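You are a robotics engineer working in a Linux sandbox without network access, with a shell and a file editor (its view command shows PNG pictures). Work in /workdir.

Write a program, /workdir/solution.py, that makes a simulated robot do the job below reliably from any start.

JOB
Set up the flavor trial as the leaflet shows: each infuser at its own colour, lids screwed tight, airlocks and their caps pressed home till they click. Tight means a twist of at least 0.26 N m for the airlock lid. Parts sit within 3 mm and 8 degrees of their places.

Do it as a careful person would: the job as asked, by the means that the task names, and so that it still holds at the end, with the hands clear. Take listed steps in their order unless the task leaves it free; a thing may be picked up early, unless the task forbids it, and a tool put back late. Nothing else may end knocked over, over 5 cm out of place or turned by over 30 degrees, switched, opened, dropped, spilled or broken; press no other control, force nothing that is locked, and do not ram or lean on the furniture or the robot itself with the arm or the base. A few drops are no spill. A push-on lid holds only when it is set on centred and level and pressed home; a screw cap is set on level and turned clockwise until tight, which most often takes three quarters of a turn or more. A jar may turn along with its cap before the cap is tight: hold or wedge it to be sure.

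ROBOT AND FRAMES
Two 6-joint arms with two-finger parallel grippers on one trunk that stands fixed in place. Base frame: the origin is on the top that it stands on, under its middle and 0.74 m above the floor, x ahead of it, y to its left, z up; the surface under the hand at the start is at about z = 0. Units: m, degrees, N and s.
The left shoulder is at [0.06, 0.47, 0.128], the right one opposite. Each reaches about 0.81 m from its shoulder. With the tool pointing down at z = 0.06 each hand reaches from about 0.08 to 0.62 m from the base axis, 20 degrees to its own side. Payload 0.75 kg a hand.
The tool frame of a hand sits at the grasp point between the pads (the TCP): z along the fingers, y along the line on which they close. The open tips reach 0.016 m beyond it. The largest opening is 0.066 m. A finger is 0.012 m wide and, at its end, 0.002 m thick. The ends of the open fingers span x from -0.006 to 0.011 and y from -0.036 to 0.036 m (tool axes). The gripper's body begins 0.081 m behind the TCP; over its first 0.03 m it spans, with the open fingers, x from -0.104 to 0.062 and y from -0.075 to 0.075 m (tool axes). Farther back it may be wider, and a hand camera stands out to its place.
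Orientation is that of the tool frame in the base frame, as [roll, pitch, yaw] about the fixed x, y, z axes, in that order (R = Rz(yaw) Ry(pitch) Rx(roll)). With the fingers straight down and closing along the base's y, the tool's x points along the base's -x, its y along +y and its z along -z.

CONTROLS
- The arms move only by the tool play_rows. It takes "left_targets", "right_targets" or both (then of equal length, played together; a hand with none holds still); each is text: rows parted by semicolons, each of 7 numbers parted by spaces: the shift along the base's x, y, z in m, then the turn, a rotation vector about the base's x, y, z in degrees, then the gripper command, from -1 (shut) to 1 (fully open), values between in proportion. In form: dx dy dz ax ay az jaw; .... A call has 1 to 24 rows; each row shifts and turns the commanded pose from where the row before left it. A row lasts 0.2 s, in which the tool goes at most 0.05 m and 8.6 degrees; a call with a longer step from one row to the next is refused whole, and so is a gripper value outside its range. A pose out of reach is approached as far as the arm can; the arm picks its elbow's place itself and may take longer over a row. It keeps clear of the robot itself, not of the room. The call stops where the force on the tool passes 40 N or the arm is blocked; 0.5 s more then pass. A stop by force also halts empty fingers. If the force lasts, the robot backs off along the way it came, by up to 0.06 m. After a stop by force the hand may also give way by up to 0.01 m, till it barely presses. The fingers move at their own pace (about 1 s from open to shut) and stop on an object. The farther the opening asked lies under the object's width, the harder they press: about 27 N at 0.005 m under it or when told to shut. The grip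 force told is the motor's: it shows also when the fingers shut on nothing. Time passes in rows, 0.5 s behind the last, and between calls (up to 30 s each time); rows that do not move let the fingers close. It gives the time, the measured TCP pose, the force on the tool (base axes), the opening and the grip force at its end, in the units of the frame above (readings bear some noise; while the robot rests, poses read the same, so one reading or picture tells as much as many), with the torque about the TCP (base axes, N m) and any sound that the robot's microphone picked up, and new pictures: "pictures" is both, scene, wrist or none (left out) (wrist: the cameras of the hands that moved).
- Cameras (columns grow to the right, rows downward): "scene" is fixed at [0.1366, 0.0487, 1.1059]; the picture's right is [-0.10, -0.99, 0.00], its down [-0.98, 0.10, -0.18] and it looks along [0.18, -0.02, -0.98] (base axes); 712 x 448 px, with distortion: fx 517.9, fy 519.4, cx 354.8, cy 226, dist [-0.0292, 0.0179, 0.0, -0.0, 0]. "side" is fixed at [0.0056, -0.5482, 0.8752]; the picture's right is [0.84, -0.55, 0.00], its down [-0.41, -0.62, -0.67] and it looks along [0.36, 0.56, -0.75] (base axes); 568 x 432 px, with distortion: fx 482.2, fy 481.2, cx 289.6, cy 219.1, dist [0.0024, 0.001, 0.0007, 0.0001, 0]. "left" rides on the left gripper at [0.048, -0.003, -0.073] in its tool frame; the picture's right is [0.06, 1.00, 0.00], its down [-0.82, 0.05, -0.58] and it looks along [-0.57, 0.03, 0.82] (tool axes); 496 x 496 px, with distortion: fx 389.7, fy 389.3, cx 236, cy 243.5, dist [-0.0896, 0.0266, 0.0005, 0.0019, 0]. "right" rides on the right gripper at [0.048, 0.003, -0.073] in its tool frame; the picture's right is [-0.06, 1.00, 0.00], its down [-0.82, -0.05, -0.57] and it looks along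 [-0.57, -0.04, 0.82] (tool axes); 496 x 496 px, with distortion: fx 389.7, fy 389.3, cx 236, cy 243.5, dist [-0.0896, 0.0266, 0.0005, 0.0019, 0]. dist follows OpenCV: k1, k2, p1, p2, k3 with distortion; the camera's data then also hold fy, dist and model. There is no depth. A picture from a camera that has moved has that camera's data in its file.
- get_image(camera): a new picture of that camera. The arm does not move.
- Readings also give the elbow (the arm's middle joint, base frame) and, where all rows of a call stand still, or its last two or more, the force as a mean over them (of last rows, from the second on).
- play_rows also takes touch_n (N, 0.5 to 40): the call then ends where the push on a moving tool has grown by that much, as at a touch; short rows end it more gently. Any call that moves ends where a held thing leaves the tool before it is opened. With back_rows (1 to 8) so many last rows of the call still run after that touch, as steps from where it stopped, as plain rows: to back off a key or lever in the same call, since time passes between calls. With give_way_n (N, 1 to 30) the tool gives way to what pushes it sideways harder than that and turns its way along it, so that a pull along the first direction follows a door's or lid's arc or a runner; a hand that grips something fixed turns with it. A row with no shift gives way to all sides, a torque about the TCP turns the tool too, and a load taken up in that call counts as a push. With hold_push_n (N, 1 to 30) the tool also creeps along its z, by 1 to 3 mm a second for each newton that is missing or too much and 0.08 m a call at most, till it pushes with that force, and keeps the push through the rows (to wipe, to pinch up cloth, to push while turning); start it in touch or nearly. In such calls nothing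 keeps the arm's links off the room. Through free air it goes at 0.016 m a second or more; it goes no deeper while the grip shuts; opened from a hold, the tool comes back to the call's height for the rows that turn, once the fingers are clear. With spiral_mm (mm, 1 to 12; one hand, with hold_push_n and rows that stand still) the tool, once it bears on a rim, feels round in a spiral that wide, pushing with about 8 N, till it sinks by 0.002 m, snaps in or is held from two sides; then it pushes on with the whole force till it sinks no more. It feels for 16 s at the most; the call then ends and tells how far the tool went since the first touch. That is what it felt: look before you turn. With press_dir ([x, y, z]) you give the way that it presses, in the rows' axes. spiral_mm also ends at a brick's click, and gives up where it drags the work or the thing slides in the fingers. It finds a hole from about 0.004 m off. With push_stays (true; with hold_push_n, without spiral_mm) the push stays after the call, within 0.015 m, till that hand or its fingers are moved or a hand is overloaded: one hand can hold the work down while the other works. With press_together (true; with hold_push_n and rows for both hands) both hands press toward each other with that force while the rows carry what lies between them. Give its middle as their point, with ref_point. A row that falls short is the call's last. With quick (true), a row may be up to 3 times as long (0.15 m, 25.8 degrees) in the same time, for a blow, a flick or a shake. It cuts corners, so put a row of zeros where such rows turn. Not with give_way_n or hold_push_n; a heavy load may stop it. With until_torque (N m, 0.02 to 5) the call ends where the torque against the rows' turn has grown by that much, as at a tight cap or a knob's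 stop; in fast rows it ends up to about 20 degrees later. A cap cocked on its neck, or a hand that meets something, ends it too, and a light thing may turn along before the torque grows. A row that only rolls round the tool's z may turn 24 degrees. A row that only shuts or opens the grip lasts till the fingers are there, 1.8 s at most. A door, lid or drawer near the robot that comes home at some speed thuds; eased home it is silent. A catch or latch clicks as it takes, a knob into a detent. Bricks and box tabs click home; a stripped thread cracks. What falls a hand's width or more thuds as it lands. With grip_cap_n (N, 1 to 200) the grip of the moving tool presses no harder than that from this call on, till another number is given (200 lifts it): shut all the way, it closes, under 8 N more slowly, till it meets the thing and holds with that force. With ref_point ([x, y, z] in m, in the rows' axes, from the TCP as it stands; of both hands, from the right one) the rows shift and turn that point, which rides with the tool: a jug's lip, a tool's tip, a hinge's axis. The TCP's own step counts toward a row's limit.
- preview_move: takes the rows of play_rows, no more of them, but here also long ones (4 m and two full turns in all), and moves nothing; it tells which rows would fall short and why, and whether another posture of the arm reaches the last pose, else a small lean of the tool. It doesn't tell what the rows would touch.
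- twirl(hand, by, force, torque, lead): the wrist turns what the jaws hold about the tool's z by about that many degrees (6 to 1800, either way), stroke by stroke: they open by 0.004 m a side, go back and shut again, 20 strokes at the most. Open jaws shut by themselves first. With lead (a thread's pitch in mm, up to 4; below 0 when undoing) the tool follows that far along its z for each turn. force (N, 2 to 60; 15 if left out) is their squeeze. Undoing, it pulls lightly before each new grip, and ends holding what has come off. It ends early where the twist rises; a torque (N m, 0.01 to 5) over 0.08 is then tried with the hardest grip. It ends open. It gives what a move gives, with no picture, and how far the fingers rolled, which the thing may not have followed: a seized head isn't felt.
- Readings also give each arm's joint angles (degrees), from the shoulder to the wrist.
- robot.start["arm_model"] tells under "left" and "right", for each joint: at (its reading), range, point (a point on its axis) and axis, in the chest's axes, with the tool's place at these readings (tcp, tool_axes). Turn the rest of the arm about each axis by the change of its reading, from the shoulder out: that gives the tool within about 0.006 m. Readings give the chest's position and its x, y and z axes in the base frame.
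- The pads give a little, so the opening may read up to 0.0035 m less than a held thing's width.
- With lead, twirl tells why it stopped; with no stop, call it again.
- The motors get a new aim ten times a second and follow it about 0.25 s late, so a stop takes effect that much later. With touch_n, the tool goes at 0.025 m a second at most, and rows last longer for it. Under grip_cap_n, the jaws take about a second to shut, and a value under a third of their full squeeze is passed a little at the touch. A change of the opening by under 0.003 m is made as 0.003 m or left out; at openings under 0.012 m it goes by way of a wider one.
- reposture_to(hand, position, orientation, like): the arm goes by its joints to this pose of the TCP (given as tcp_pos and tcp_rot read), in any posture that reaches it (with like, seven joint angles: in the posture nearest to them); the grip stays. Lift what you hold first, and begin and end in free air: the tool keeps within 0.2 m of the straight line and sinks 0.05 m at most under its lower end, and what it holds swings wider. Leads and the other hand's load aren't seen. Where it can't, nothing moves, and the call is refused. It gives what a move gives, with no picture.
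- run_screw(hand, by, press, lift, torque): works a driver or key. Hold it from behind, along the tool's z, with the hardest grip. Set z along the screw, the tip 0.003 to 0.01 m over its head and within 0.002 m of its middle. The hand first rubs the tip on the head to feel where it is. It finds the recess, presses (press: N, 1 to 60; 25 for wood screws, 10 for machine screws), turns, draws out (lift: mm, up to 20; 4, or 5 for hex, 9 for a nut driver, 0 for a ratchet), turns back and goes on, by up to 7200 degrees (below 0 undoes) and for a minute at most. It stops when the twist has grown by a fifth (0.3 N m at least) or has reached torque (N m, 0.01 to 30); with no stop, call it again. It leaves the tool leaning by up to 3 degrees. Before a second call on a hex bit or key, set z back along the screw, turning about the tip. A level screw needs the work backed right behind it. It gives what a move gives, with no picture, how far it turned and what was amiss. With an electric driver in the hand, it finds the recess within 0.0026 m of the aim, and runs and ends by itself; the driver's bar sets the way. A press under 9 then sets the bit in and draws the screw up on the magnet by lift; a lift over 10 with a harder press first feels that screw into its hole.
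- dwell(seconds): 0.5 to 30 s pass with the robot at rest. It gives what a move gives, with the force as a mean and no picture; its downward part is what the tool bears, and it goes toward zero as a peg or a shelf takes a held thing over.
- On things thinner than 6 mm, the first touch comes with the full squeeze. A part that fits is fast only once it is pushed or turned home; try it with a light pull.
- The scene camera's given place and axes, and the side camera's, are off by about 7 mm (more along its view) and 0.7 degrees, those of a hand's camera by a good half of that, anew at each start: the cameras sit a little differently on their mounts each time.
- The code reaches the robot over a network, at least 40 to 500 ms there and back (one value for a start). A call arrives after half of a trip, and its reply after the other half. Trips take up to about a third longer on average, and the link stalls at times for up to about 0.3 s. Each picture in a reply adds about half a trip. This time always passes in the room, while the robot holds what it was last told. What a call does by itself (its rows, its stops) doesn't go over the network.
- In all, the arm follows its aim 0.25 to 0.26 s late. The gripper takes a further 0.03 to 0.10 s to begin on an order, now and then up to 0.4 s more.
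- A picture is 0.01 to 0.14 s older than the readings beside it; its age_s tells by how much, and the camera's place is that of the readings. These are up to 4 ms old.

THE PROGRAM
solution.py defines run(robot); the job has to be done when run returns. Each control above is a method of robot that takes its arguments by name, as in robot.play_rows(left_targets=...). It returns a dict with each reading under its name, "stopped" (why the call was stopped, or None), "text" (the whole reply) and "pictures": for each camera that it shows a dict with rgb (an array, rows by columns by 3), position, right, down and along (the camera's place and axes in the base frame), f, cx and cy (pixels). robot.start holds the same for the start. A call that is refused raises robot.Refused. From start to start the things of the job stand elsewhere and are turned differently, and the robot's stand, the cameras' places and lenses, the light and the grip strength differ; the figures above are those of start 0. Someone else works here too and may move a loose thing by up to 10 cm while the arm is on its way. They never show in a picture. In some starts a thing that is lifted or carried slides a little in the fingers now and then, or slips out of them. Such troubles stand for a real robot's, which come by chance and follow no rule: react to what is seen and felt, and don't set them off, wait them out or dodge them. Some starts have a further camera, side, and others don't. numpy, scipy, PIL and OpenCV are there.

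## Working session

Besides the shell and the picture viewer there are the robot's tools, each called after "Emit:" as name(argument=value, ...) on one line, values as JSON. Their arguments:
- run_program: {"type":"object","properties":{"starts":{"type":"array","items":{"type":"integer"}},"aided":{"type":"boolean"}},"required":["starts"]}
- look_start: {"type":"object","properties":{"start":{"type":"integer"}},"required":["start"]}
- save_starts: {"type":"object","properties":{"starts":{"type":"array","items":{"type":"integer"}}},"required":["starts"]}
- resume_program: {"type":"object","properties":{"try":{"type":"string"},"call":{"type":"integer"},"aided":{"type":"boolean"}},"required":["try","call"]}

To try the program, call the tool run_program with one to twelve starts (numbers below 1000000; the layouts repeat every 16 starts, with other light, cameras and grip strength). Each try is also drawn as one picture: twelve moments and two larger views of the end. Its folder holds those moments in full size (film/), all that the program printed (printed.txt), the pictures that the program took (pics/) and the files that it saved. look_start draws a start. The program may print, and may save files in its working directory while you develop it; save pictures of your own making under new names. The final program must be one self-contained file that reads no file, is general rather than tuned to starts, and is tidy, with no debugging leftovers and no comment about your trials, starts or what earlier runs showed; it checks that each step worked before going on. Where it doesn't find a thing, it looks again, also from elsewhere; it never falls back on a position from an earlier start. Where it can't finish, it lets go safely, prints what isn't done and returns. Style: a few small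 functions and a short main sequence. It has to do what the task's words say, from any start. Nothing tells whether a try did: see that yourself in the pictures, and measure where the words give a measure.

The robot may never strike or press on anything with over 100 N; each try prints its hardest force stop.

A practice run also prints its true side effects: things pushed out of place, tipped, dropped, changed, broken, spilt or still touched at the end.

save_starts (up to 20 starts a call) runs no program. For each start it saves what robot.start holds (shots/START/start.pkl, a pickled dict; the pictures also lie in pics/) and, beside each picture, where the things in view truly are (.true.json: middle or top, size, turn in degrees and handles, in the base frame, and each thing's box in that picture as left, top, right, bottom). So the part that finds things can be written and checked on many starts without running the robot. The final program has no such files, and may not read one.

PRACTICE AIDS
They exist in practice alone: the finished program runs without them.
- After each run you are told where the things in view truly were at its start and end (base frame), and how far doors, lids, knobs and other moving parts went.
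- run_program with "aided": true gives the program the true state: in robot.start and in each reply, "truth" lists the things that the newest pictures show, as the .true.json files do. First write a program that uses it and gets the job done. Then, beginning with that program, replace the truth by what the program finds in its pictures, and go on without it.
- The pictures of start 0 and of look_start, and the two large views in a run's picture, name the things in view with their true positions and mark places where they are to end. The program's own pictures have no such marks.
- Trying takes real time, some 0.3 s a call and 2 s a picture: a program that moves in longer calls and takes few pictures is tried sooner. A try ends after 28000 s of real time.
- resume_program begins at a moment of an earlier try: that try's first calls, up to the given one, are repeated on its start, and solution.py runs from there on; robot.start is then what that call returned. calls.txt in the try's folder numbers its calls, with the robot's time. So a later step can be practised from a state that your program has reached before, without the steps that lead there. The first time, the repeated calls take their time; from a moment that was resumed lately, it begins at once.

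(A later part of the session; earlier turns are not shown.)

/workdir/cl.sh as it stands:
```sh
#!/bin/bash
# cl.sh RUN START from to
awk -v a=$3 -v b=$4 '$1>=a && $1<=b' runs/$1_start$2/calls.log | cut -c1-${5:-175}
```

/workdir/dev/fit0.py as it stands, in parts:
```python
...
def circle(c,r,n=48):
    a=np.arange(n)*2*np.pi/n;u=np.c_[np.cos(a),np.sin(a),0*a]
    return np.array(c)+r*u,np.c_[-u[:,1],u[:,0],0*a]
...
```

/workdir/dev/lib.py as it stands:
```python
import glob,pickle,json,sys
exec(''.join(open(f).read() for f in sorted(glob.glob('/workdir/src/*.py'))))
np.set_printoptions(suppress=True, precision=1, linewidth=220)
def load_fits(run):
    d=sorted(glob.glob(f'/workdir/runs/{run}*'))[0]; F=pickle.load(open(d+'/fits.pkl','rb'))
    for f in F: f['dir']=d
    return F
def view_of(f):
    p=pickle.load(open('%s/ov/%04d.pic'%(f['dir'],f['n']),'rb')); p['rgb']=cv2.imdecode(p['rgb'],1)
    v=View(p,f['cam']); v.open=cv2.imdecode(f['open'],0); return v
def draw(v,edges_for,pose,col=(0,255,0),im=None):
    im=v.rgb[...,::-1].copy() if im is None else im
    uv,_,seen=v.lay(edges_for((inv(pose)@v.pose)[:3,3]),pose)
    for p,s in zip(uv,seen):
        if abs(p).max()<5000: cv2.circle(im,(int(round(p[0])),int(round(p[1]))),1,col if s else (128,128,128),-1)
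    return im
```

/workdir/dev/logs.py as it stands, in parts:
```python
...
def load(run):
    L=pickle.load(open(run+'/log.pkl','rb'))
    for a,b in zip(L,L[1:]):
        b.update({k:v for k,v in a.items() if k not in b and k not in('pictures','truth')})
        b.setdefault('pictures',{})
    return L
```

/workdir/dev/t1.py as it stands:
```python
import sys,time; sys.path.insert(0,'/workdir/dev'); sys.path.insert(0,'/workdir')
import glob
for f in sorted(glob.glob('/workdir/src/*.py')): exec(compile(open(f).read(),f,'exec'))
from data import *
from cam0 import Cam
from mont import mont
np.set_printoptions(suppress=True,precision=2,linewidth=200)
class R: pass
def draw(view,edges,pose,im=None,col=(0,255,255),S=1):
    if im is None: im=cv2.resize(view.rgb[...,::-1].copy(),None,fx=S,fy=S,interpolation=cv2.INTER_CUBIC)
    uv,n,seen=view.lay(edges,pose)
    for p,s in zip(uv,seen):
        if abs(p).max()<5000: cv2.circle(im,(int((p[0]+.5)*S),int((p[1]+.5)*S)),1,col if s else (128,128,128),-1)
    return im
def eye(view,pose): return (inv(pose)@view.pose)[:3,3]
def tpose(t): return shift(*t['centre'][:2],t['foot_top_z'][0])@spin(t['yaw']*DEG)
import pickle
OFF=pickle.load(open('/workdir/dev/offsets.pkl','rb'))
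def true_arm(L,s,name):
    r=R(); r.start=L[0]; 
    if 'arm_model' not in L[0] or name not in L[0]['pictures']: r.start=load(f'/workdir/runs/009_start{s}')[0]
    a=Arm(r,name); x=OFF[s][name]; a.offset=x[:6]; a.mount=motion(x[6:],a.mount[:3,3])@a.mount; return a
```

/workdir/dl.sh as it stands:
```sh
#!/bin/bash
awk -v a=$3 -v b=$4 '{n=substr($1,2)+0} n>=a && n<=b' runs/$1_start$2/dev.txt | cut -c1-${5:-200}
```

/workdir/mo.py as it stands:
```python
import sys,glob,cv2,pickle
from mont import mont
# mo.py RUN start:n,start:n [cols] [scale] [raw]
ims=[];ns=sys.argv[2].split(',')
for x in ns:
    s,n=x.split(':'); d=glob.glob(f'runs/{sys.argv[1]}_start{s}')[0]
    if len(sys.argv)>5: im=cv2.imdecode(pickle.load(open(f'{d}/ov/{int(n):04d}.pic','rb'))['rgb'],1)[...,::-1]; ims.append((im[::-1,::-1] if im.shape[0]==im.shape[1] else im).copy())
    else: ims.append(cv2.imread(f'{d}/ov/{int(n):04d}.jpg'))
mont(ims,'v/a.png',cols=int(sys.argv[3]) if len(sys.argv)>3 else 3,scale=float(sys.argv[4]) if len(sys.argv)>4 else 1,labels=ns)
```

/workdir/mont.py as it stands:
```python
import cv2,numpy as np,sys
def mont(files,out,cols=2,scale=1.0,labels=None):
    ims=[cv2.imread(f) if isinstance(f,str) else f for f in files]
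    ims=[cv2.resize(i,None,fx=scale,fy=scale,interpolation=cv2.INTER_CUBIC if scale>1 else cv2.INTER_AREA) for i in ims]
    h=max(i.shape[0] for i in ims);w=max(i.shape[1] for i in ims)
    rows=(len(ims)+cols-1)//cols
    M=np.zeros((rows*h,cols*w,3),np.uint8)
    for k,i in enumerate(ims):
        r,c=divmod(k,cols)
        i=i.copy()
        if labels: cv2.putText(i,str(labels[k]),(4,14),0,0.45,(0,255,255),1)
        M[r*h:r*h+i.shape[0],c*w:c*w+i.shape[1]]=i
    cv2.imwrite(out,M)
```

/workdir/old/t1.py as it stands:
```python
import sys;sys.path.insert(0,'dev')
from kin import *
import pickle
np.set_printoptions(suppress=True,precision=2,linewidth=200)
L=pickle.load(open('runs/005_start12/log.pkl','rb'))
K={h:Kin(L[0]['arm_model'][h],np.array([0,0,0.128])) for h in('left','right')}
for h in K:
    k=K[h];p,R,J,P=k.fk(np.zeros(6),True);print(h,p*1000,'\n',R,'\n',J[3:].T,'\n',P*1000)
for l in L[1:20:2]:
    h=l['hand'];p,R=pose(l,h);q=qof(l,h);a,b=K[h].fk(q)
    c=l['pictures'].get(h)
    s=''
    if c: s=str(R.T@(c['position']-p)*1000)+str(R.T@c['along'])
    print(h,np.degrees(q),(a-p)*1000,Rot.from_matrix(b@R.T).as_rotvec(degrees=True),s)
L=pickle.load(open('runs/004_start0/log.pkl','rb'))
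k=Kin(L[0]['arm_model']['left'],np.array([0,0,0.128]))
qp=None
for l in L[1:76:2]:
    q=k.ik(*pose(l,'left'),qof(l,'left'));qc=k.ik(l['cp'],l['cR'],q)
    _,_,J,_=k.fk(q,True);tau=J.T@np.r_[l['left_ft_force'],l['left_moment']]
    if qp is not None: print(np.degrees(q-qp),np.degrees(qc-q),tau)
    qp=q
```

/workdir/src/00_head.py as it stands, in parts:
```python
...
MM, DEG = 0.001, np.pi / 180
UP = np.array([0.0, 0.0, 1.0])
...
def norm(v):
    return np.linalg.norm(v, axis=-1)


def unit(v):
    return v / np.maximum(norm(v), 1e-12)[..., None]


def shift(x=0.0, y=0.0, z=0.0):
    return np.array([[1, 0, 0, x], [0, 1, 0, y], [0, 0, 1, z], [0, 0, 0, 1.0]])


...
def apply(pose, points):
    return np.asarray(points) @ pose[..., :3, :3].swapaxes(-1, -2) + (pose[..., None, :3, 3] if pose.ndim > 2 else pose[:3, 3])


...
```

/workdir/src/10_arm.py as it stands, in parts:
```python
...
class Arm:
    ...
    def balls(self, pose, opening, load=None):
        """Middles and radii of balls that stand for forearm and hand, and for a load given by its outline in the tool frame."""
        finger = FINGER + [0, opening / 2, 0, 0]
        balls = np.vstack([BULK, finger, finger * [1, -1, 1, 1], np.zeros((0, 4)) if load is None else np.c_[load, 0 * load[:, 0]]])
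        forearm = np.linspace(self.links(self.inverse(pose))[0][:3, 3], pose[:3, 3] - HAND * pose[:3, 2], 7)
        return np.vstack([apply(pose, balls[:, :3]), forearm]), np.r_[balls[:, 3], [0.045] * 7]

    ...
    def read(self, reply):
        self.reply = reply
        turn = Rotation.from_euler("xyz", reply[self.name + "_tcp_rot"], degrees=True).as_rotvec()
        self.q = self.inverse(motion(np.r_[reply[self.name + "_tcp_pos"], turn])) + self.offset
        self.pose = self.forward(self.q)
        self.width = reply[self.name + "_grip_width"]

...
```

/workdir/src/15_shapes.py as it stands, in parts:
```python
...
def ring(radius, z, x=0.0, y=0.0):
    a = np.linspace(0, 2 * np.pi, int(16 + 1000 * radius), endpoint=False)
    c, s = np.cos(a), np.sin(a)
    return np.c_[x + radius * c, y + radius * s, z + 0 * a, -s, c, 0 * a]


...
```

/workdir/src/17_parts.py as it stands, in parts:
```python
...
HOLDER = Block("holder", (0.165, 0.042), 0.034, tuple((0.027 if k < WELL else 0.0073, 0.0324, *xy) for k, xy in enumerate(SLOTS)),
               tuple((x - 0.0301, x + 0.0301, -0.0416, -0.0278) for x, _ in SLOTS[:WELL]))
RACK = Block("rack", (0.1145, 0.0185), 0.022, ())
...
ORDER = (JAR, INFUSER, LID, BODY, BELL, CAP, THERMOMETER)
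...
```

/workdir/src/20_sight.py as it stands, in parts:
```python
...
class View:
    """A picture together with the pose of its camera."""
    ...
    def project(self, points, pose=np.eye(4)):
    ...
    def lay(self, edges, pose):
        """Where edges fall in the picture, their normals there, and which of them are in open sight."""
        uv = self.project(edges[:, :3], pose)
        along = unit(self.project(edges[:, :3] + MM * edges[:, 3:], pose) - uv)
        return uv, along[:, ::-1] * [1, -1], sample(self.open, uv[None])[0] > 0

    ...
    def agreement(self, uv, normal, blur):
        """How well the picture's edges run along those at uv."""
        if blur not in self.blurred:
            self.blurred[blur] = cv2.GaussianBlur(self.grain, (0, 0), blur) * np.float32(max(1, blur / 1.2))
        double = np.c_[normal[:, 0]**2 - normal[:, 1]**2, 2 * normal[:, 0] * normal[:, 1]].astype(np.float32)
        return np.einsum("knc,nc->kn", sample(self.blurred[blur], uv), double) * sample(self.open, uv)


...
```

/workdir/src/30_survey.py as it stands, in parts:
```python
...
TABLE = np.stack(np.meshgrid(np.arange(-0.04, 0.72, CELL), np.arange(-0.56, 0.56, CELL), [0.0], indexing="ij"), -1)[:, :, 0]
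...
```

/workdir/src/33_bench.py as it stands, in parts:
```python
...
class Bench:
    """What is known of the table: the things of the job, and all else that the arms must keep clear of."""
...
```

View /workdir/runs/037_start33/film/10_883s.png

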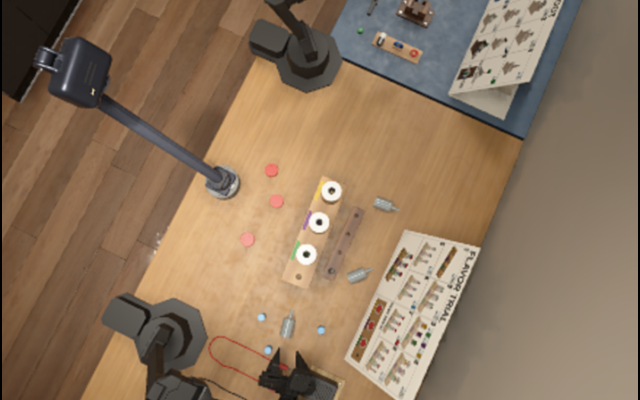

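```bash
cd /workdir && ./cl.sh 037 33 540 556; tail -22 runs/037_start33/printed.txt | cut -c1-250
```

```text
540 l let_go<screw_down [305.9 103.1 165.6] F [-0.6 -0.1 -5.3] w 65.9 inf[310, 103, 82]/0/132 jar[310, 103, 56]/0/1
541 l park<travel [357.1 557.  338.4] F [8.2 2.2 6.4] w 65.9
542 l park<travel [247.9 643.2 335.6] F [5.3 3.8 7.2] w 65.9
543 l anchor<park [247.4 644.2 335.4] F [4.8 2.  5.4] w 65.9
544 r travel<pick_up [ 402.1 -387.   107.9] F [ 1.4 -0.4  2.5] w 51.5
545 r travel<pick_up [ 392.2 -342.7   77. ] F [ 0.8 -0.4  3.2] w 51.5
546 r travel<pick_up [ 393.9 -345.    68.9] F [ 1.9 -0.6  2.7] w 51.5
548 r reach_in<pick_up [ 394.2 -339.9   62.3] F [ 5.5 -3.5  2.7] w 51.5
549 r settle<reach_in [ 392.2 -336.5   62.3] F [-0.2 -6.5 15.6] w 51.5
550 r settle<reach_in [ 391.7 -337.4   62.6] F [-0.2 -9.9 23.4] w 51.5
551 r settle<reach_in [ 392.  -336.8   62.3] F [ -0.9 -11.6  26.1] w 51.5
552 r settle<reach_in [ 391.8 -336.9   62.4] F [ -1.9 -12.1  30.4] w 51.5
553 r reach_in<pick_up [ 392.2 -335.7   62. ] F [-5.3  0.9  1.5] w 51.5
554 r free_hands<persist [ 391.9 -335.9   62.1] F [-7.6  0.5  1.3] w 51.5
555 r free_hands<persist [ 402.4 -356.5   79.4] F [-0.1  1.  -5.7] w 51.5
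556 r travel<pick_up [ 393.5 -346.5   84. ] F [ 8.6 -0.3 -4.1] w 51.5
Trying again: the right arm was stopped: stopped in row 3 (right hand): the force on the tool passed its limit at 55 N (the readings are from after the stop); the commanded pose is now the measured one
Trying again: the right arm was stopped: stopped in row 3 (right hand): the force on the tool passed its limit at 52 N (the readings are from after the stop); the commanded pose is now the measured one
Trying again: the right arm was stopped: stopped in row 3 (right hand): the force on the tool passed its limit at 58 N (the readings are from after the stop); the commanded pose is now the measured one
Trying again: the right arm was stopped: stopped in row 2 (right hand): the force on the tool passed its limit at 51 N (the readings are from after the stop); the commanded pose is now the measured one
Trying again: the right arm was stopped: stopped in row 3 (right hand): the force on the tool passed its limit at 54 N (the readings are from after the stop); the commanded pose is now the measured one
Trying again: the right arm was stopped: stopped in row 3 (right hand): the force on the tool passed its limit at 49 N (the readings are from after the stop); the commanded pose is now the measured one
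Trying again: the right arm was stopped: stopped in row 3 (right hand): the force on the tool passed its limit at 48 N (the readings are from after the stop); the commanded pose is now the measured one
Trying again: the right arm was stopped: stopped in row 3 (right hand): the force on the tool passed its limit at 53 N (the readings are from after the stop); the commanded pose is now the measured one
Not done: airlock cap, airlock cap, airlock cap, airlock body, airlock body, airlock body, airlock bell, airlock bell, airlock bell, thermometer
```

```bash
cd /workdir && grep -n "^55[0-3]" runs/037_start33/calls.txt | cut -c1-400; ls runs/037_start33/pics | head -5; ls runs/037_start33/st; cat dev/t21.py | head -30; cat dev/t17.py
```

```text
550:550 877.5 s play_rows
551:551 878.9 s play_rows
552:552 880.3 s play_rows
553:553 881.4 s play_rows
000_left.json
000_left.png
000_right.json
000_right.png
000_scene.json
100.pkl
138.pkl
187.pkl
216.pkl
248.pkl
288.pkl
317.pkl
375.pkl
402.pkl
455.pkl
481.pkl
540.pkl
555.pkl
566.pkl
577.pkl
588.pkl
599.pkl
610.pkl
621.pkl
72.pkl
exec(open('/workdir/dev/t17.py').read().split("if __name__")[0])
def detail(b,p,m):
    a=m.arm; S=b.solids([p]); P=[m.take@shift(z=-z) for z in (0,STANDOFF/2,STANDOFF)]
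    B=[a.balls(q,m.opening) for q in P]
    return '%s strain %.1f room %.1f lowest %.1f roll %.0f'%(mv(m),max(a.strain(q) for q in P),1000*min(b.room(x,S,-.009) for x in B),1000*min(x[0][:,2].min() for x in B),np.arcsin(m.take[2,1])/DEG)
wc=work_cost
def old(bench, arm, poses, opening, solids, bound=np.inf):
    cost = max(arm.strain(pose) for pose in poses)
    if cost >= bound: return np.inf
    return cost + excess(-min(bench.room(arm.balls(pose, opening), solids, -0.009) for pose in poses), -0.012, 0.004)
for s,x in ((19,188),(20,528),(24,478),(30,488),(17,494),(31,344),(27,352)):
    b=bench_of(s); p=min((p for p in b.parts if p.kind is BODY),key=lambda p:abs(p.middle()[0,3]-x/1000)); f=b.foresee(BODY)
    for work_cost in (old,wc): print(s-16,detail(f,p,plan(f,p,1)),'  NOW ',detail(b,p,plan(b,p,None)))
exec(open('/workdir/dev/t1.py').read())
B=pickle.load(open('/workdir/dev/benches.pkl','rb')); ST=pickle.load(open('/workdir/shots/0/start.pkl','rb'))
def bench_of(s):
    r=R(); r.start=ST; b=Bench(r); d=B[s]; b.holder.pose,b.rack.pose,b.clutter,b.tags=d['holder'],d['rack'],d['clutter'],d['tags']
    for p,q in zip(b.parts,d['parts']): p.pose=q
    b.thermometer.pose=min((shift(*apply(b.rack.pose,[x,0,.003])) for x in(-.0895,.0895)),key=lambda p:p[1,3])
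    if s==23:
        p=min((p for p in b.parts if p.kind is BODY),key=lambda p:abs(p.middle()[1,3])); c=p.middle()[:3,3]; p.pose=shift(c[0],c[1],.03)@spin(np.pi)@pitch(126*DEG)@shift(z=-.039)
    return b
def mv(m):
    if m.arm is None: return 'none'
    g=untwisted(inv(m.part.pose)@m.take); return '%s%s:%.0f/%.0f%s'%(m.arm.name[0],m.slot,np.arctan2(g[0,2],-g[2,2])/DEG,m.cost,'*' if m.turn is None else '')
if __name__=='__main__':
  for s in range(16,32):
    b=bench_of(s); t0=time.time(); line=[]
    for p in b.parts:
        if p.kind in (LID,BODY,BELL,CAP):
            m1=plan(b.foresee(p.kind),p,1)
            if m1.cost>9.5: line.append('%s%s %s now %s |'%(p.kind.name[-4:],(p.middle()[:2,3]*1000).astype(int),mv(m1),mv(plan(b,p,1))))
    print(s-16,*line,'t%.0f'%(time.time()-t0),flush=True)
```

```bash
cd /workdir && cat >> dev/lib.py <<'EOF'
class _R: pass
def bench_at(run, call):
    d=sorted(glob.glob(f'/workdir/runs/{run}*'))[0]; st=pickle.load(open(f'{d}/st/{call}.pkl','rb'))
    r=_R(); r.start=pickle.load(open('/workdir/shots/0/start.pkl','rb')); b=Bench(r)
    for a,x in zip(b.arms,st['arms']): vars(a).update(x,robot=r)
    vars(b).update(st['bench'],robot=r); b.clutter=b.clutter.astype(np.float32)
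    for t,x in zip([b.holder,b.rack,*b.parts],st['things']): vars(t).update(x)
    return b
def pic_of(run,n):
    d=sorted(glob.glob(f'/workdir/runs/{run}*'))[0]; p=pickle.load(open('%s/ov/%04d.pic'%(d,n),'rb')); p['rgb']=cv2.imdecode(p['rgb'],1); return p
EOF
cat > dev/t28.py <<'EOF'
exec(open('/workdir/dev/lib.py').read())
b=bench_at('037_start33',555); a=b.arms[1]
pose=a.pose@shift(z=0.03)
print(pose[:3,3]*1000, pose[:3,2].round(2)*100, pose[:3,0].round(2)*100,pose[:3,1].round(2)*100)
P,R=a.balls(pose,.0515)
for i in np.argsort(P[:,2]-R)[:400]:
    if P[i,0]>.44 and P[i,2]-R[i]<.1: print(i,P[i]*1000,R[i], apply(inv(pose),P[i])*1000)
F=load_fits('037_start33')
n=[f['n'] for f in F if f['who']=='survey'][-1]; p=pic_of('037_start33',n); v=View(p); v.pose=b.camera_error@v.pose
im=cv2.resize(v.rgb[...,::-1],None,fx=3,fy=3,interpolation=cv2.INTER_CUBIC)
for q,r in zip(P,R):
    u=v.project(np.array([[q[0],q[1],.05]]))[0]*3; h=q[2]-r
    if h<.12: cv2.circle(im,tuple(u.astype(int)),3,(0,0,255) if h<.06 else (0,255,255) if h<.08 else (0,255,0),-1)
uv=v.project(TABLE)*3
for u in uv[abs(b.clutter)<.0025]: cv2.circle(im,tuple(u.astype(int)),1,(255,0,255),-1)
cv2.imwrite('v/a.png',im[100:800,1200:2130])
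EOF
python3 dev/t28.py
```

```text
[ 381.7 -336.6   49.9] [-34.  70. -63.] [-12. -70. -71.] [-93. -16.  32.]
99 [ 468.8 -385.    44.8] 0.005 [ 27. -75. -60.]
351 [ 447.7 -378.1   46.4] 0.0 [ 23.6 -55.9 -49. ]
345 [ 442.4 -369.    46.6] 0.0 [ 17.7 -52.4 -41. ]
103 [ 448.8 -388.5   51.6] 0.005 [ 27.  -53.6 -60. ]
357 [ 453.2 -386.1   47.2] 0.0 [ 28.  -59.4 -57. ]
98 [ 474.5 -396.6   55.3] 0.005 [ 27.  -75.  -76.7]
67 [ 471.  -372.4   57.6] 0.005 [  9. -75. -60.]
102 [ 454.4 -400.1   62.2] 0.005 [ 27.  -53.6 -76.7]
71 [ 451.  -376.    64.4] 0.005 [  9.  -53.6 -60. ]
97 [ 480.1 -408.3   65.9] 0.005 [ 27.  -75.  -93.3]
344 [ 444.9 -354.5   61.3] 0.0 [ -3.1 -52.4 -41. ]
66 [ 476.6 -384.1   68.1] 0.005 [  9.  -75.  -76.7]
350 [ 450.7 -360.5   64.2] 0.0 [ -1.7 -55.9 -49. ]
35 [ 473.1 -359.9   70.3] 0.005 [ -9. -75. -60.]
101 [ 460.1 -411.8   72.7] 0.005 [ 27.  -53.6 -93.3]
356 [ 456.6 -365.9   67.7] 0.0 [ -1.  -59.4 -57. ]
70 [ 456.6 -387.6   74.9] 0.005 [  9.  -53.6 -76.7]
337 [ 441.  -337.1   69.9] 0.0 [-20.8 -48.9 -33. ]
96 [ 485.7 -419.9   76.4] 0.005 [  27.  -75. -110.]
39 [ 453.1 -363.4   77.1] 0.005 [ -9.  -53.6 -60. ]
65 [ 482.2 -395.7   78.6] 0.005 [  9.  -75.  -93.3]
105 [ 440.1 -415.3   79.5] 0.005 [ 27.  -32.1 -93.3]
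34 [ 478.7 -371.5   80.8] 0.005 [ -9.  -75.  -76.7]
343 [ 447.3 -340.    76. ] 0.0 [-23.9 -52.4 -41. ]
3 [ 475.2 -347.4   83. ] 0.005 [-27. -75. -60.]
100 [ 465.7 -423.4   83.2] 0.005 [  27.   -53.6 -110. ]
69 [ 462.2 -399.2   85.4] 0.005 [  9.  -53.6 -93.3]
349 [ 453.7 -342.8   82.1] 0.0 [-26.9 -55.9 -49. ]
38 [ 458.7 -375.1   87.6] 0.005 [ -9.  -53.6 -76.7]
64 [ 487.8 -407.4   89.1] 0.005 [   9.  -75. -110.]
7 [ 455.2 -350.9   89.8] 0.005 [-27.  -53.6 -60. ]
104 [ 445.7 -426.9   90. ] 0.005 [  27.   -32.1 -110. ]
33 [ 484.4 -383.2   91.3] 0.005 [ -9.  -75.  -93.3]
73 [ 442.2 -402.7   92.2] 0.005 [  9.  -32.1 -93.3]
355 [ 460.  -345.7   88.2] 0.0 [-30.  -59.4 -57. ]
2 [ 480.9 -359.    93.5] 0.005 [-27.  -75.  -76.7]
68 [ 467.8 -410.9   95.9] 0.005 [   9.   -53.6 -110. ]
37 [ 464.3 -386.7   98.1] 0.005 [ -9.  -53.6 -93.3]
6 [ 460.9 -362.5  100.4] 0.005 [-27.  -53.6 -76.7]
32 [ 490.  -394.8  101.8] 0.005 [  -9.  -75. -110.]
72 [ 447.8 -414.4  102.7] 0.005 [   9.   -32.1 -110. ]
1 [ 486.5 -370.6  104.1] 0.005 [-27.  -75.  -93.3]
41 [ 444.3 -390.2  105. ] 0.005 [ -9.  -32.1 -93.3]
```

View /workdir/v/a.png

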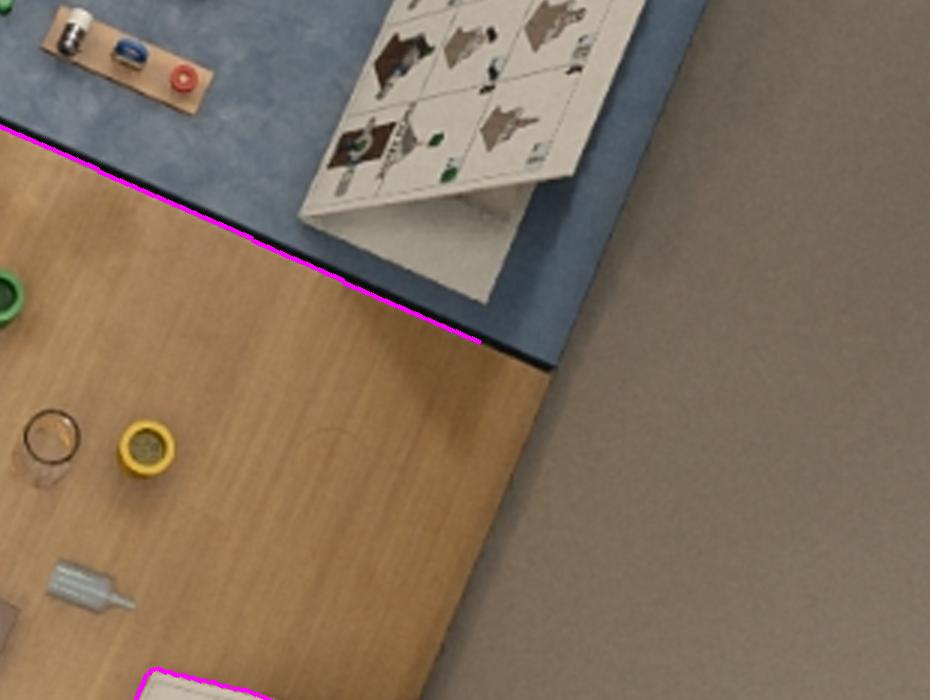

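```bash
cd /workdir && sed -i 's|^cv2.imwrite.*|c=(v.project(np.array([[.43,-.36,0]]))[0]*3).astype(int); cv2.imwrite("v/a.png",im[max(c[1]-350,0):c[1]+350,max(c[0]-400,0):c[0]+400])|' dev/t28.py && python3 dev/t28.py >/dev/null
```

```text
(no output)
```

View /workdir/v/a.png

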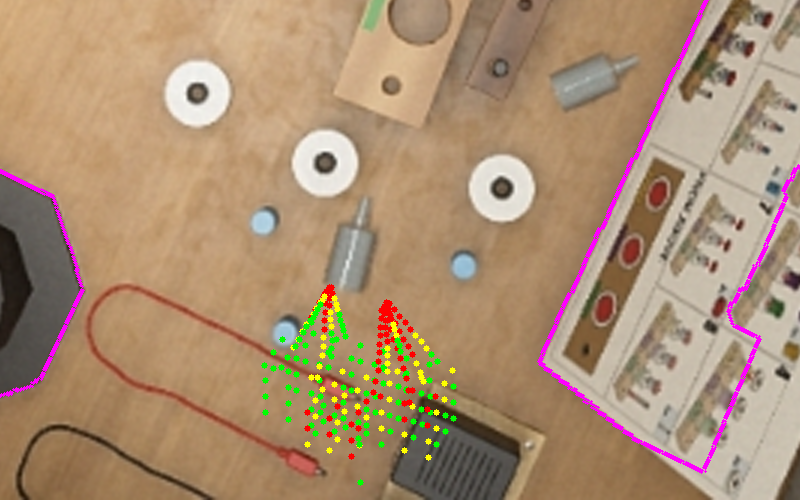

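```bash
cd /workdir && grep -n "=== advance\|MISHAP" runs/037_start40/dev.txt | cut -c1-140 | head -24; ./dl.sh 037 40 138 200 230 | head -40
```

```text
51:[70] === advance jar t 134
61:[98] === advance jar t 179
71:[126] === advance jar t 213
95:[202] !!! MISHAP the jar does not go in
99:[211] === advance jar t 325
123:[286] !!! MISHAP the jar does not go in
127:[295] === advance jar t 428
151:[374] !!! MISHAP the jar does not go in
155:[383] === advance jar t 540
179:[459] !!! MISHAP the jar does not go in
183:[468] === advance jar t 649
207:[546] !!! MISHAP the jar does not go in
211:[556] === advance jar t 762
218:[569] !!! MISHAP the left arm was stopped: stopped in row 6 (left hand): the held thing left the tool; the commanded pose is now the mea
220:[572] === advance jar t 786
231:[593] !!! MISHAP the holder is not where it was
235:[602] === advance jar t 837
246:[624] !!! MISHAP the holder is not where it was
[138] pick_up -> jar left slot 2 tilt -24 head 100 open 66 cost 1.4 turn 100 at [598.7 238.2  44.1] F [ 5.2 -0.7  6. ] Mz 0.03 w 52.4 g 26 grasp off [3.4 0.  3.1]
[141]   fit see_held jar 0.66/0.71 moved [-0.4  2.6 -0.6] tilt 4.1 | err [-0.7  3.3 -1.2] tilt 0
[141]   fit see_place holder 0.66/0.21 moved [-1.2  1.  -1.8] tilt 0.0 | err [-0.4 -1.1 -1.8] tilt 0
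[149] lower -> False s(-2.1,-2.6,5.2) s(0.6,-0.8,1.8) s(0.0,-1.0,0.9) s(0.4,-0.3,-0.6) 34(0.5,-1.7,1.3|2) 29(0.7,-2.4,3.9|7) 25(1.1,-4.2,8.4|9)
[152]   fit see_held jar 0.65/0.74 moved [-0.2  2.   0.4] tilt 3.5 | err [-0.1  4.3 -1.6] tilt 2
[152]   fit see_place holder 0.53/0.16 moved [ 0.4  0.6 -0. ] tilt 0.1 | err [-0.1 -0.5 -0. ] tilt 0
[160] lower -> False s(0.1,0.4,3.7) s(0.9,0.4,3.3) s(-0.7,0.1,1.9) s(0.9,0.3,-0.2) 34(1.0,-0.0,0.8|2) 29(0.7,-0.7,1.7|6) 25(1.1,-2.0,6.4|8)
[163]   fit see_held jar 0.66/0.74 moved [-0.2  1.6  0.4] tilt 2.3 | err [-1.   4.8 -0.3] tilt 5
[163]   fit see_place holder 0.51/0.16 moved [-0.2  0.  -0.3] tilt 0.0 | err [-0.3 -0.5 -0.3] tilt 0
[170] lower -> False s(-0.1,0.3,4.5) s(0.6,-0.3,0.6) s(0.4,-0.8,2.5) s(0.3,0.6,-0.8) 34(-0.6,0.6,-0.7|4) 29(-0.3,-1.0,4.3|6)
[173]   fit see_held jar 0.65/0.74 moved [ 0.1 -0.2 -2.8] tilt 0.9 | err [-0.9  4.7 -1.6] tilt 6
[173]   fit see_place holder 0.51/0.16 moved [ 0.2 -0.1  0.2] tilt 0.0 | err [-0.2 -0.5  0.2] tilt 0
[181] lower -> False s(-1.1,0.6,2.4) s(-1.0,-2.1,5.6) s(0.3,-0.3,3.2) s(1.3,1.1,0.0) 34(0.6,1.1,0.2|3) 29(0.6,1.0,0.9|4) 25(0.7,-0.7,5.9|7)
[184]   fit see_held jar 0.65/0.77 moved [ 0.1 -0.2  2.2] tilt 0.3 | err [0.1 3.5 0.9] tilt 6
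[184]   fit see_place holder 0.52/0.15 moved [ 0.2 -0.  -0.2] tilt 0.0 | err [ 0.1 -0.6 -0.2] tilt 0
[191] lower -> False s(-1.7,-0.1,-0.5) s(0.7,-1.2,1.5) s(1.4,0.2,-0.3) s(-0.3,0.5,-2.6) 34(-0.7,0.5,-0.9|2) 29(-0.6,-0.7,4.1|7)
[194]   fit see_held jar 0.66/0.75 moved [0.  0.2 0.1] tilt 0.6 | err [-0.5  3.6  0.3] tilt 5
[194]   fit see_place holder 0.55/0.15 moved [-0.2  0.1 -0.2] tilt 0.0 | err [-0.1 -0.5 -0.2] tilt 0
```

```bash
cd /workdir && ./dl.sh 037 40 126 138 230; python3 mo.py 037 40:141,40:184 2 1.6
```

```text
[126]   fit check_seat jar 0.68/1.00 moved [-0.8  0.4  0. ] tilt 0.8 | err [ 1.8 -1.3 -0. ] tilt 0
[126] === advance jar t 213
[126] pick_up jar left slot 2 tilt -24 head 100 open 66 cost 2.9 turn 70 at [594.  240.   47.8]
[130]   fit examine jar 0.71/0.92 moved [ 5.1 -2.1 -3.3] tilt 0.0 | err [ 3.1 -2.1 -3.5] tilt 0
[136] reach_in -> [-0.6  2.4 -0.1] F [ 2.2 -0.7  2.1] Mz 0.05 w 66.1 g 0
[137]   fit examine jar 0.64/0.90 moved [-0.3  0.3 -0.4] tilt 0.0 | err [ 2.7 -1.8 -3.9] tilt 0
[138] pick_up -> jar left slot 2 tilt -24 head 100 open 66 cost 1.4 turn 100 at [598.7 238.2  44.1] F [ 5.2 -0.7  6. ] Mz 0.03 w 52.4 g 26 grasp off [3.4 0.  3.1]
```

View /workdir/v/a.png

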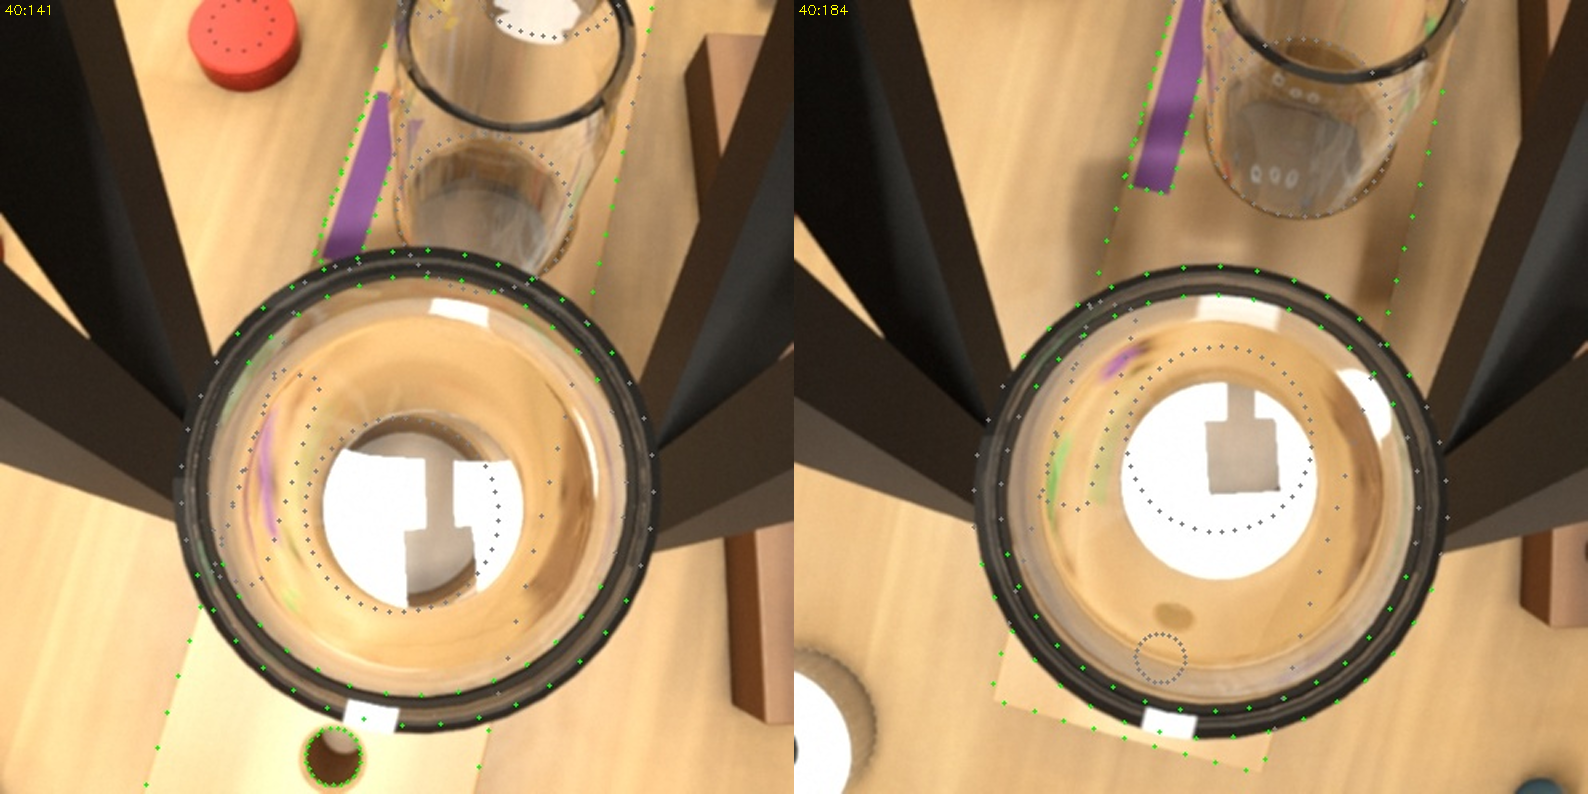

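```bash
cd /workdir && cat > dev/t29.py <<'EOF'
exec(open('/workdir/dev/lib.py').read())
from mont import mont
ims=[];L=[]
for s in (32,33,34,35,36,39,40,43):
    F=[f for f in load_fits('037_start%d'%s) if f['kind']=='jar' and f['who']=='see_held'][:3]
    for f in F[:2] if s!=40 else F[1:3]:
        v=view_of(f); c=v.project(np.array([[0,0,.06]]),f['pose'])[0].astype(int)
        im=cv2.copyMakeBorder(v.rgb,200,200,200,200,0)[c[1]+200-170:c[1]+200+170,c[0]+200-170:c[0]+200+170][::-1,::-1,::-1].copy()
        e=(inv(f['pose'])@v.pose)[:3,3]
        ims.append(im); L.append('%d:%d %s'%(s,f['n'],(e*1000).astype(int)))
mont(ims,'v/a.png',cols=4,scale=1,labels=L)
EOF
PYTHONPATH=$PYTHONPATH:/workdir python3 dev/t29.py
```

```text
(no output)
```

View /workdir/v/a.png

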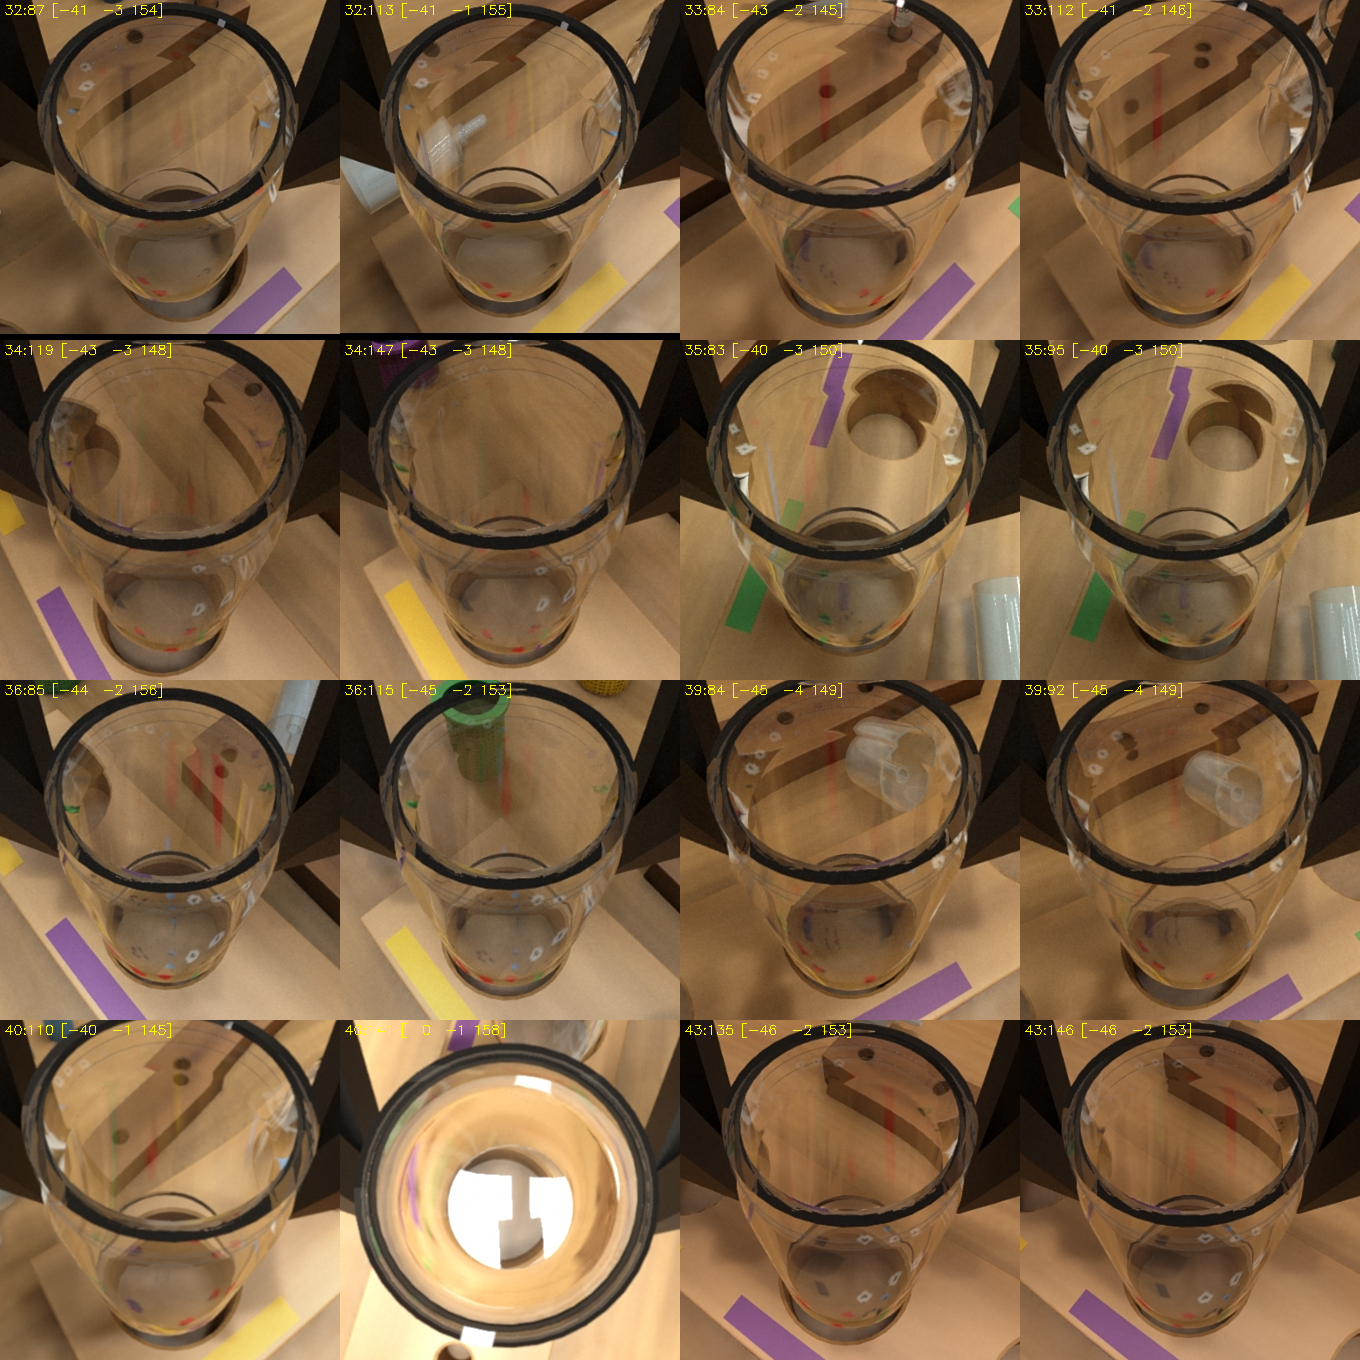

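```bash
cd /workdir && cat > dev/t30.py <<'EOF'
exec(open('/workdir/dev/lib.py').read())
import collections
K={k.name:k for k in (HOLDER,RACK,*ORDER)}
S=collections.defaultdict(list); REL=collections.defaultdict(list)
for d in sorted(glob.glob('/workdir/runs/%s_start*'%sys.argv[1])):
    F=load_fits(d.split('/')[-1]); last={}
    for f in F:
        if not f['truth'] or f['kind'] is None or f['match']<.3: continue
        k=K[f['kind']]; c=apply(f['pose'],[0,0,k.height/2]); e=(c-f['truth']['centre'])*1000
        if norm(e)>15: continue
        ray=c-f['cam'][:3,3]; lev=unit(ray*[1,1,0])
        S[f['who'],f['kind']].append([e@unit(ray),e@lev,e@np.cross(UP,lev),e[2],norm(ray)*1000,f['match']*100])
        if f['who']=='see_held': last={f['n']:(f['kind'],e)}
        if f['who']=='see_place' and f['n'] in last: r=last[f['n']][1]-e; REL[last[f['n']][0],f['kind']].append([r@lev,r@np.cross(UP,lev),r[2]])
print('who kind n  [along ray, level-away, side, up, dist, match] mean / sd')
for k in sorted(S):
    a=np.array(S[k])
    if k[0] not in('calibrate','survey'): print(k,len(a),np.median(a,0),a.std(0))
for k in REL: a=np.array(REL[k]); print('REL',k,len(a),np.median(a,0),a.std(0))
EOF
python3 dev/t30.py 037
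```

```text
who kind n  [along ray, level-away, side, up, dist, match] mean / sd
('<genexpr>', 'airlock bell') 1 [  1.5   2.2  -2.8  -0.6 267.   71.6] [0. 0. 0. 0. 0. 0.]
('<genexpr>', 'airlock body') 27 [  0.8   2.3   0.5  -0.7 263.4  45.7] [3.5 3.5 3.2 3.5 5.1 9. ]
('<genexpr>', 'jar') 2 [  3.5   2.5   0.7  -2.5 238.8  66.4] [1.  0.5 1.4 1.5 6.1 3.8]
('<genexpr>', 'lid') 7 [  9.7  -4.    1.9 -13.6 287.6  32.4] [ 4.8  2.4  1.2  5.5  3.7 14.4]
('check_seat', 'airlock bell') 2 [ -0.5  -1.    1.5   0.  178.7  65. ] [0.7 1.2 2.5 0.3 7.5 0.8]
('check_seat', 'airlock body') 4 [ -0.5  -1.4  -0.8  -0.2 162.8  47.5] [0.4 3.2 2.1 0.9 6.4 3.8]
('check_seat', 'infuser') 20 [  0.6   1.4  -0.4  -0.4 170.9  72.6] [0.5 3.  2.8 0.4 5.1 4.2]
('check_seat', 'jar') 23 [  0.9   0.6   0.1  -0.7 162.7  64.2] [1.  2.8 2.1 0.7 4.2 3.9]
('check_seat', 'lid') 32 [  0.1   2.2  -1.1   0.5 127.9  70.4] [ 1.   1.9  2.6  0.7 11.2  5.8]
('examine', 'airlock bell') 9 [ -0.9   0.5  -0.5   0.8 154.6  69.8] [ 1.   1.2  1.4  0.6 46.9  7.6]
('examine', 'airlock body') 27 [  2.    0.4  -0.7  -1.1 263.6  50.8] [ 2.7  3.5  3.9  1.4 65.7  5.9]
('examine', 'infuser') 42 [ -0.3   0.2   1.    0.6 139.1  75.6] [ 1.4  3.4  3.6  1.4 25.9  4.7]
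('examine', 'jar') 64 [  0.7   1.1   0.1  -0.2 158.5  63.7] [ 1.5  3.4  2.   1.3 31.2  4.9]
('examine', 'lid') 24 [  0.2   0.4  -0.2   1.  143.7  65.8] [ 5.   3.   1.9  6.1 74.3 15.6]
('find_thermometer', 'thermometer') 8 [  0.7   0.1  -0.3  -0.7 342.   51.7] [ 1.5  2.9  2.   0.3 34.4  3.6]
('refine', 'airlock bell') 12 [  0.9   0.5   1.5  -1.3 196.3  57.1] [ 0.7  0.9  2.3  0.8 35.7 11.2]
('refine', 'airlock body') 7 [  1.7   2.8   0.1  -0.3 280.3  55.9] [ 1.4  2.1  1.9  0.9 25.1  5.6]
('refine', 'airlock cap') 1 [  0.4   2.1   1.9   0.4 194.7  73.7] [0. 0. 0. 0. 0. 0.]
('refine', 'holder') 12 [  0.4   0.7  -0.9   0.2 335.8  65.8] [ 3.1  3.6  3.3  0.7 41.1 16.9]
('refine', 'infuser') 1 [ -0.1   1.4  -4.9   0.9 263.   73. ] [0. 0. 0. 0. 0. 0.]
('refine', 'lid') 1 [ -1.5  -0.9   1.1   1.3 282.1  74.5] [0. 0. 0. 0. 0. 0.]
('refine', 'thermometer') 1 [ -2.3  -1.6   1.7   2.  197.9  70.8] [0. 0. 0. 0. 0. 0.]
('see_held', 'airlock bell') 4 [ -0.6   0.   -0.4   0.1 114.1  67.4] [1.4 1.7 2.1 1.1 4.  3.9]
('see_held', 'airlock body') 4 [ -0.1  -2.5  -0.9  -0.2 106.3  47.6] [2.3 6.2 2.5 1.4 3.3 6.4]
('see_held', 'infuser') 24 [ -1.1   1.3   0.3   1.5 111.9  70.8] [0.9 2.4 3.1 0.7 2.9 5.3]
('see_held', 'jar') 75 [  0.7   1.2  -0.2  -0.3 110.3  64.7] [1.4 3.7 1.9 1.4 3.5 7.5]
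('see_held', 'lid') 16 [ 0.   1.3 -0.9  0.9 98.8 59.5] [1.4 2.1 1.4 1.1 5.5 4.1]
('see_place', 'airlock body') 2 [ -0.6  -0.3   1.3   0.3 176.4  46.2] [0.7 2.9 1.1 0.2 0.4 0.1]
('see_place', 'holder') 122 [  0.6   0.3   0.2  -0.4 217.5  63.5] [ 1.   2.2  2.   0.6 31.9  8.5]
('see_place', 'infuser') 22 [  1.3   2.1  -1.3  -0.2 174.4  64.9] [ 1.7  2.5  1.7  0.7 24.4  8. ]
('see_place', 'jar') 24 [  0.1  -0.9   1.6  -0.4 211.5  66.6] [0.8 3.  2.4 0.5 7.1 2.6]
('see_place', 'lid') 3 [  1.3   3.7   0.3  -0.7 181.9  81.9] [0.5 1.7 0.9 0.4 6.8 2.7]
REL ('jar', 'holder') 69 [ 0.8 -0.2  0.2] [2.  1.4 1.3]
REL ('infuser', 'holder') 24 [-0.4  0.1  2. ] [1.  1.2 0.5]
REL ('infuser', 'jar') 24 [0.2 0.8 2. ] [0.8 0.9 0.5]
REL ('lid', 'holder') 16 [-0.5 -0.6  1.3] [0.8 0.9 0.9]
REL ('lid', 'infuser') 16 [-0.6  0.4  1.1] [0.8 0.8 0.8]
REL ('airlock body', 'holder') 3 [-1.2  1.9  1. ] [0.3 0.6 1. ]
REL ('airlock body', 'lid') 2 [1.1 0.  0.7] [0.6 0.2 0. ]
REL ('airlock bell', 'holder') 3 [-0.7 -0.2  0.2] [0.4 0.8 1. ]
REL ('airlock bell', 'airlock body') 2 [ 0.4  0.5 -1.1] [0.3 0.  0.2]
```

```bash
cd /workdir && cat > dev/t31.py <<'EOF'
exec(open('/workdir/dev/lib.py').read())
Rs=np.arange(20,28.1,.5); Zs=np.arange(0,13,2); A={'near':[],'far':[],'head':[]}
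for s in (32,33,34,35,36,39,40,43):
    for f in [f for f in load_fits('037_start%d'%s) if f['kind']=='jar' and f['who'] in('see_held','examine') and f['match']>.5][:12]:
        v=view_of(f); e=(inv(f['pose'])@v.pose)[:3,3]
        if norm(e[:2])<.02: continue
        for side in ('near','far'):
            M=np.zeros((len(Zs),len(Rs)))
            for i,z in enumerate(Zs):
                for j,r in enumerate(Rs):
                    E=ring(r*MM,z*MM); c=unit(E[:,:2])@unit(e[:2]); E=E[c>.3 if side=='near' else c<-.3]
                    uv,n,seen=v.lay(E,f['pose']); M[i,j]=v.agreement(uv[None],n,.6).mean()
            A[side].append(M)
print(Rs)
for side in('near','far'): print(side,len(A[side])); print((np.mean(A[side],0)*100).astype(int))
EOF
python3 dev/t31.py
```

```text
[20.  20.5 21.  21.5 22.  22.5 23.  23.5 24.  24.5 25.  25.5 26.  26.5 27.  27.5 28. ]
near 62
[[ 8  9 10 11 12 15 20 27 32 35 35 36 44 39 28 21 18]
 [ 7  8 10 11 12 14 18 26 30 34 35 34 44 42 29 22 18]
 [ 7  8  9 11 11 13 17 24 30 33 35 33 42 45 31 23 18]
 [ 7  8  9 10 11 13 16 22 28 32 34 33 39 47 35 24 18]
 [ 7  8  9  9 11 13 16 20 27 31 32 33 37 47 38 25 19]
 [ 6  8  9  9 11 13 15 19 25 30 31 32 36 45 41 28 20]
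 [ 6  7  9 10 11 13 15 18 23 28 30 30 36 43 43 30 21]]
far 62
[[ 7  7  8  8  6  5  5  6  9 12 16 18 18 18 17 12  5]
 [ 7  8  6  5  4  4  6  9 13 17 19 20 20 15  7  1 -2]
 [ 7  6  3  3  4  6 10 14 18 21 23 19 11  3  0 -2 -3]
 [ 4  2  3  4  7 11 15 20 25 23 15  6  0 -2 -3 -3 -3]
 [ 2  3  6  9 12 16 22 26 21 10  2  0 -2 -3 -3 -4 -3]
 [ 4  8 11 13 19 26 24 15  7  1 -1 -2 -3 -4 -3 -3 -3]
 [ 9 12 15 22 25 20 11  4  0 -1 -2 -3 -4 -3 -3 -3 -3]]
```

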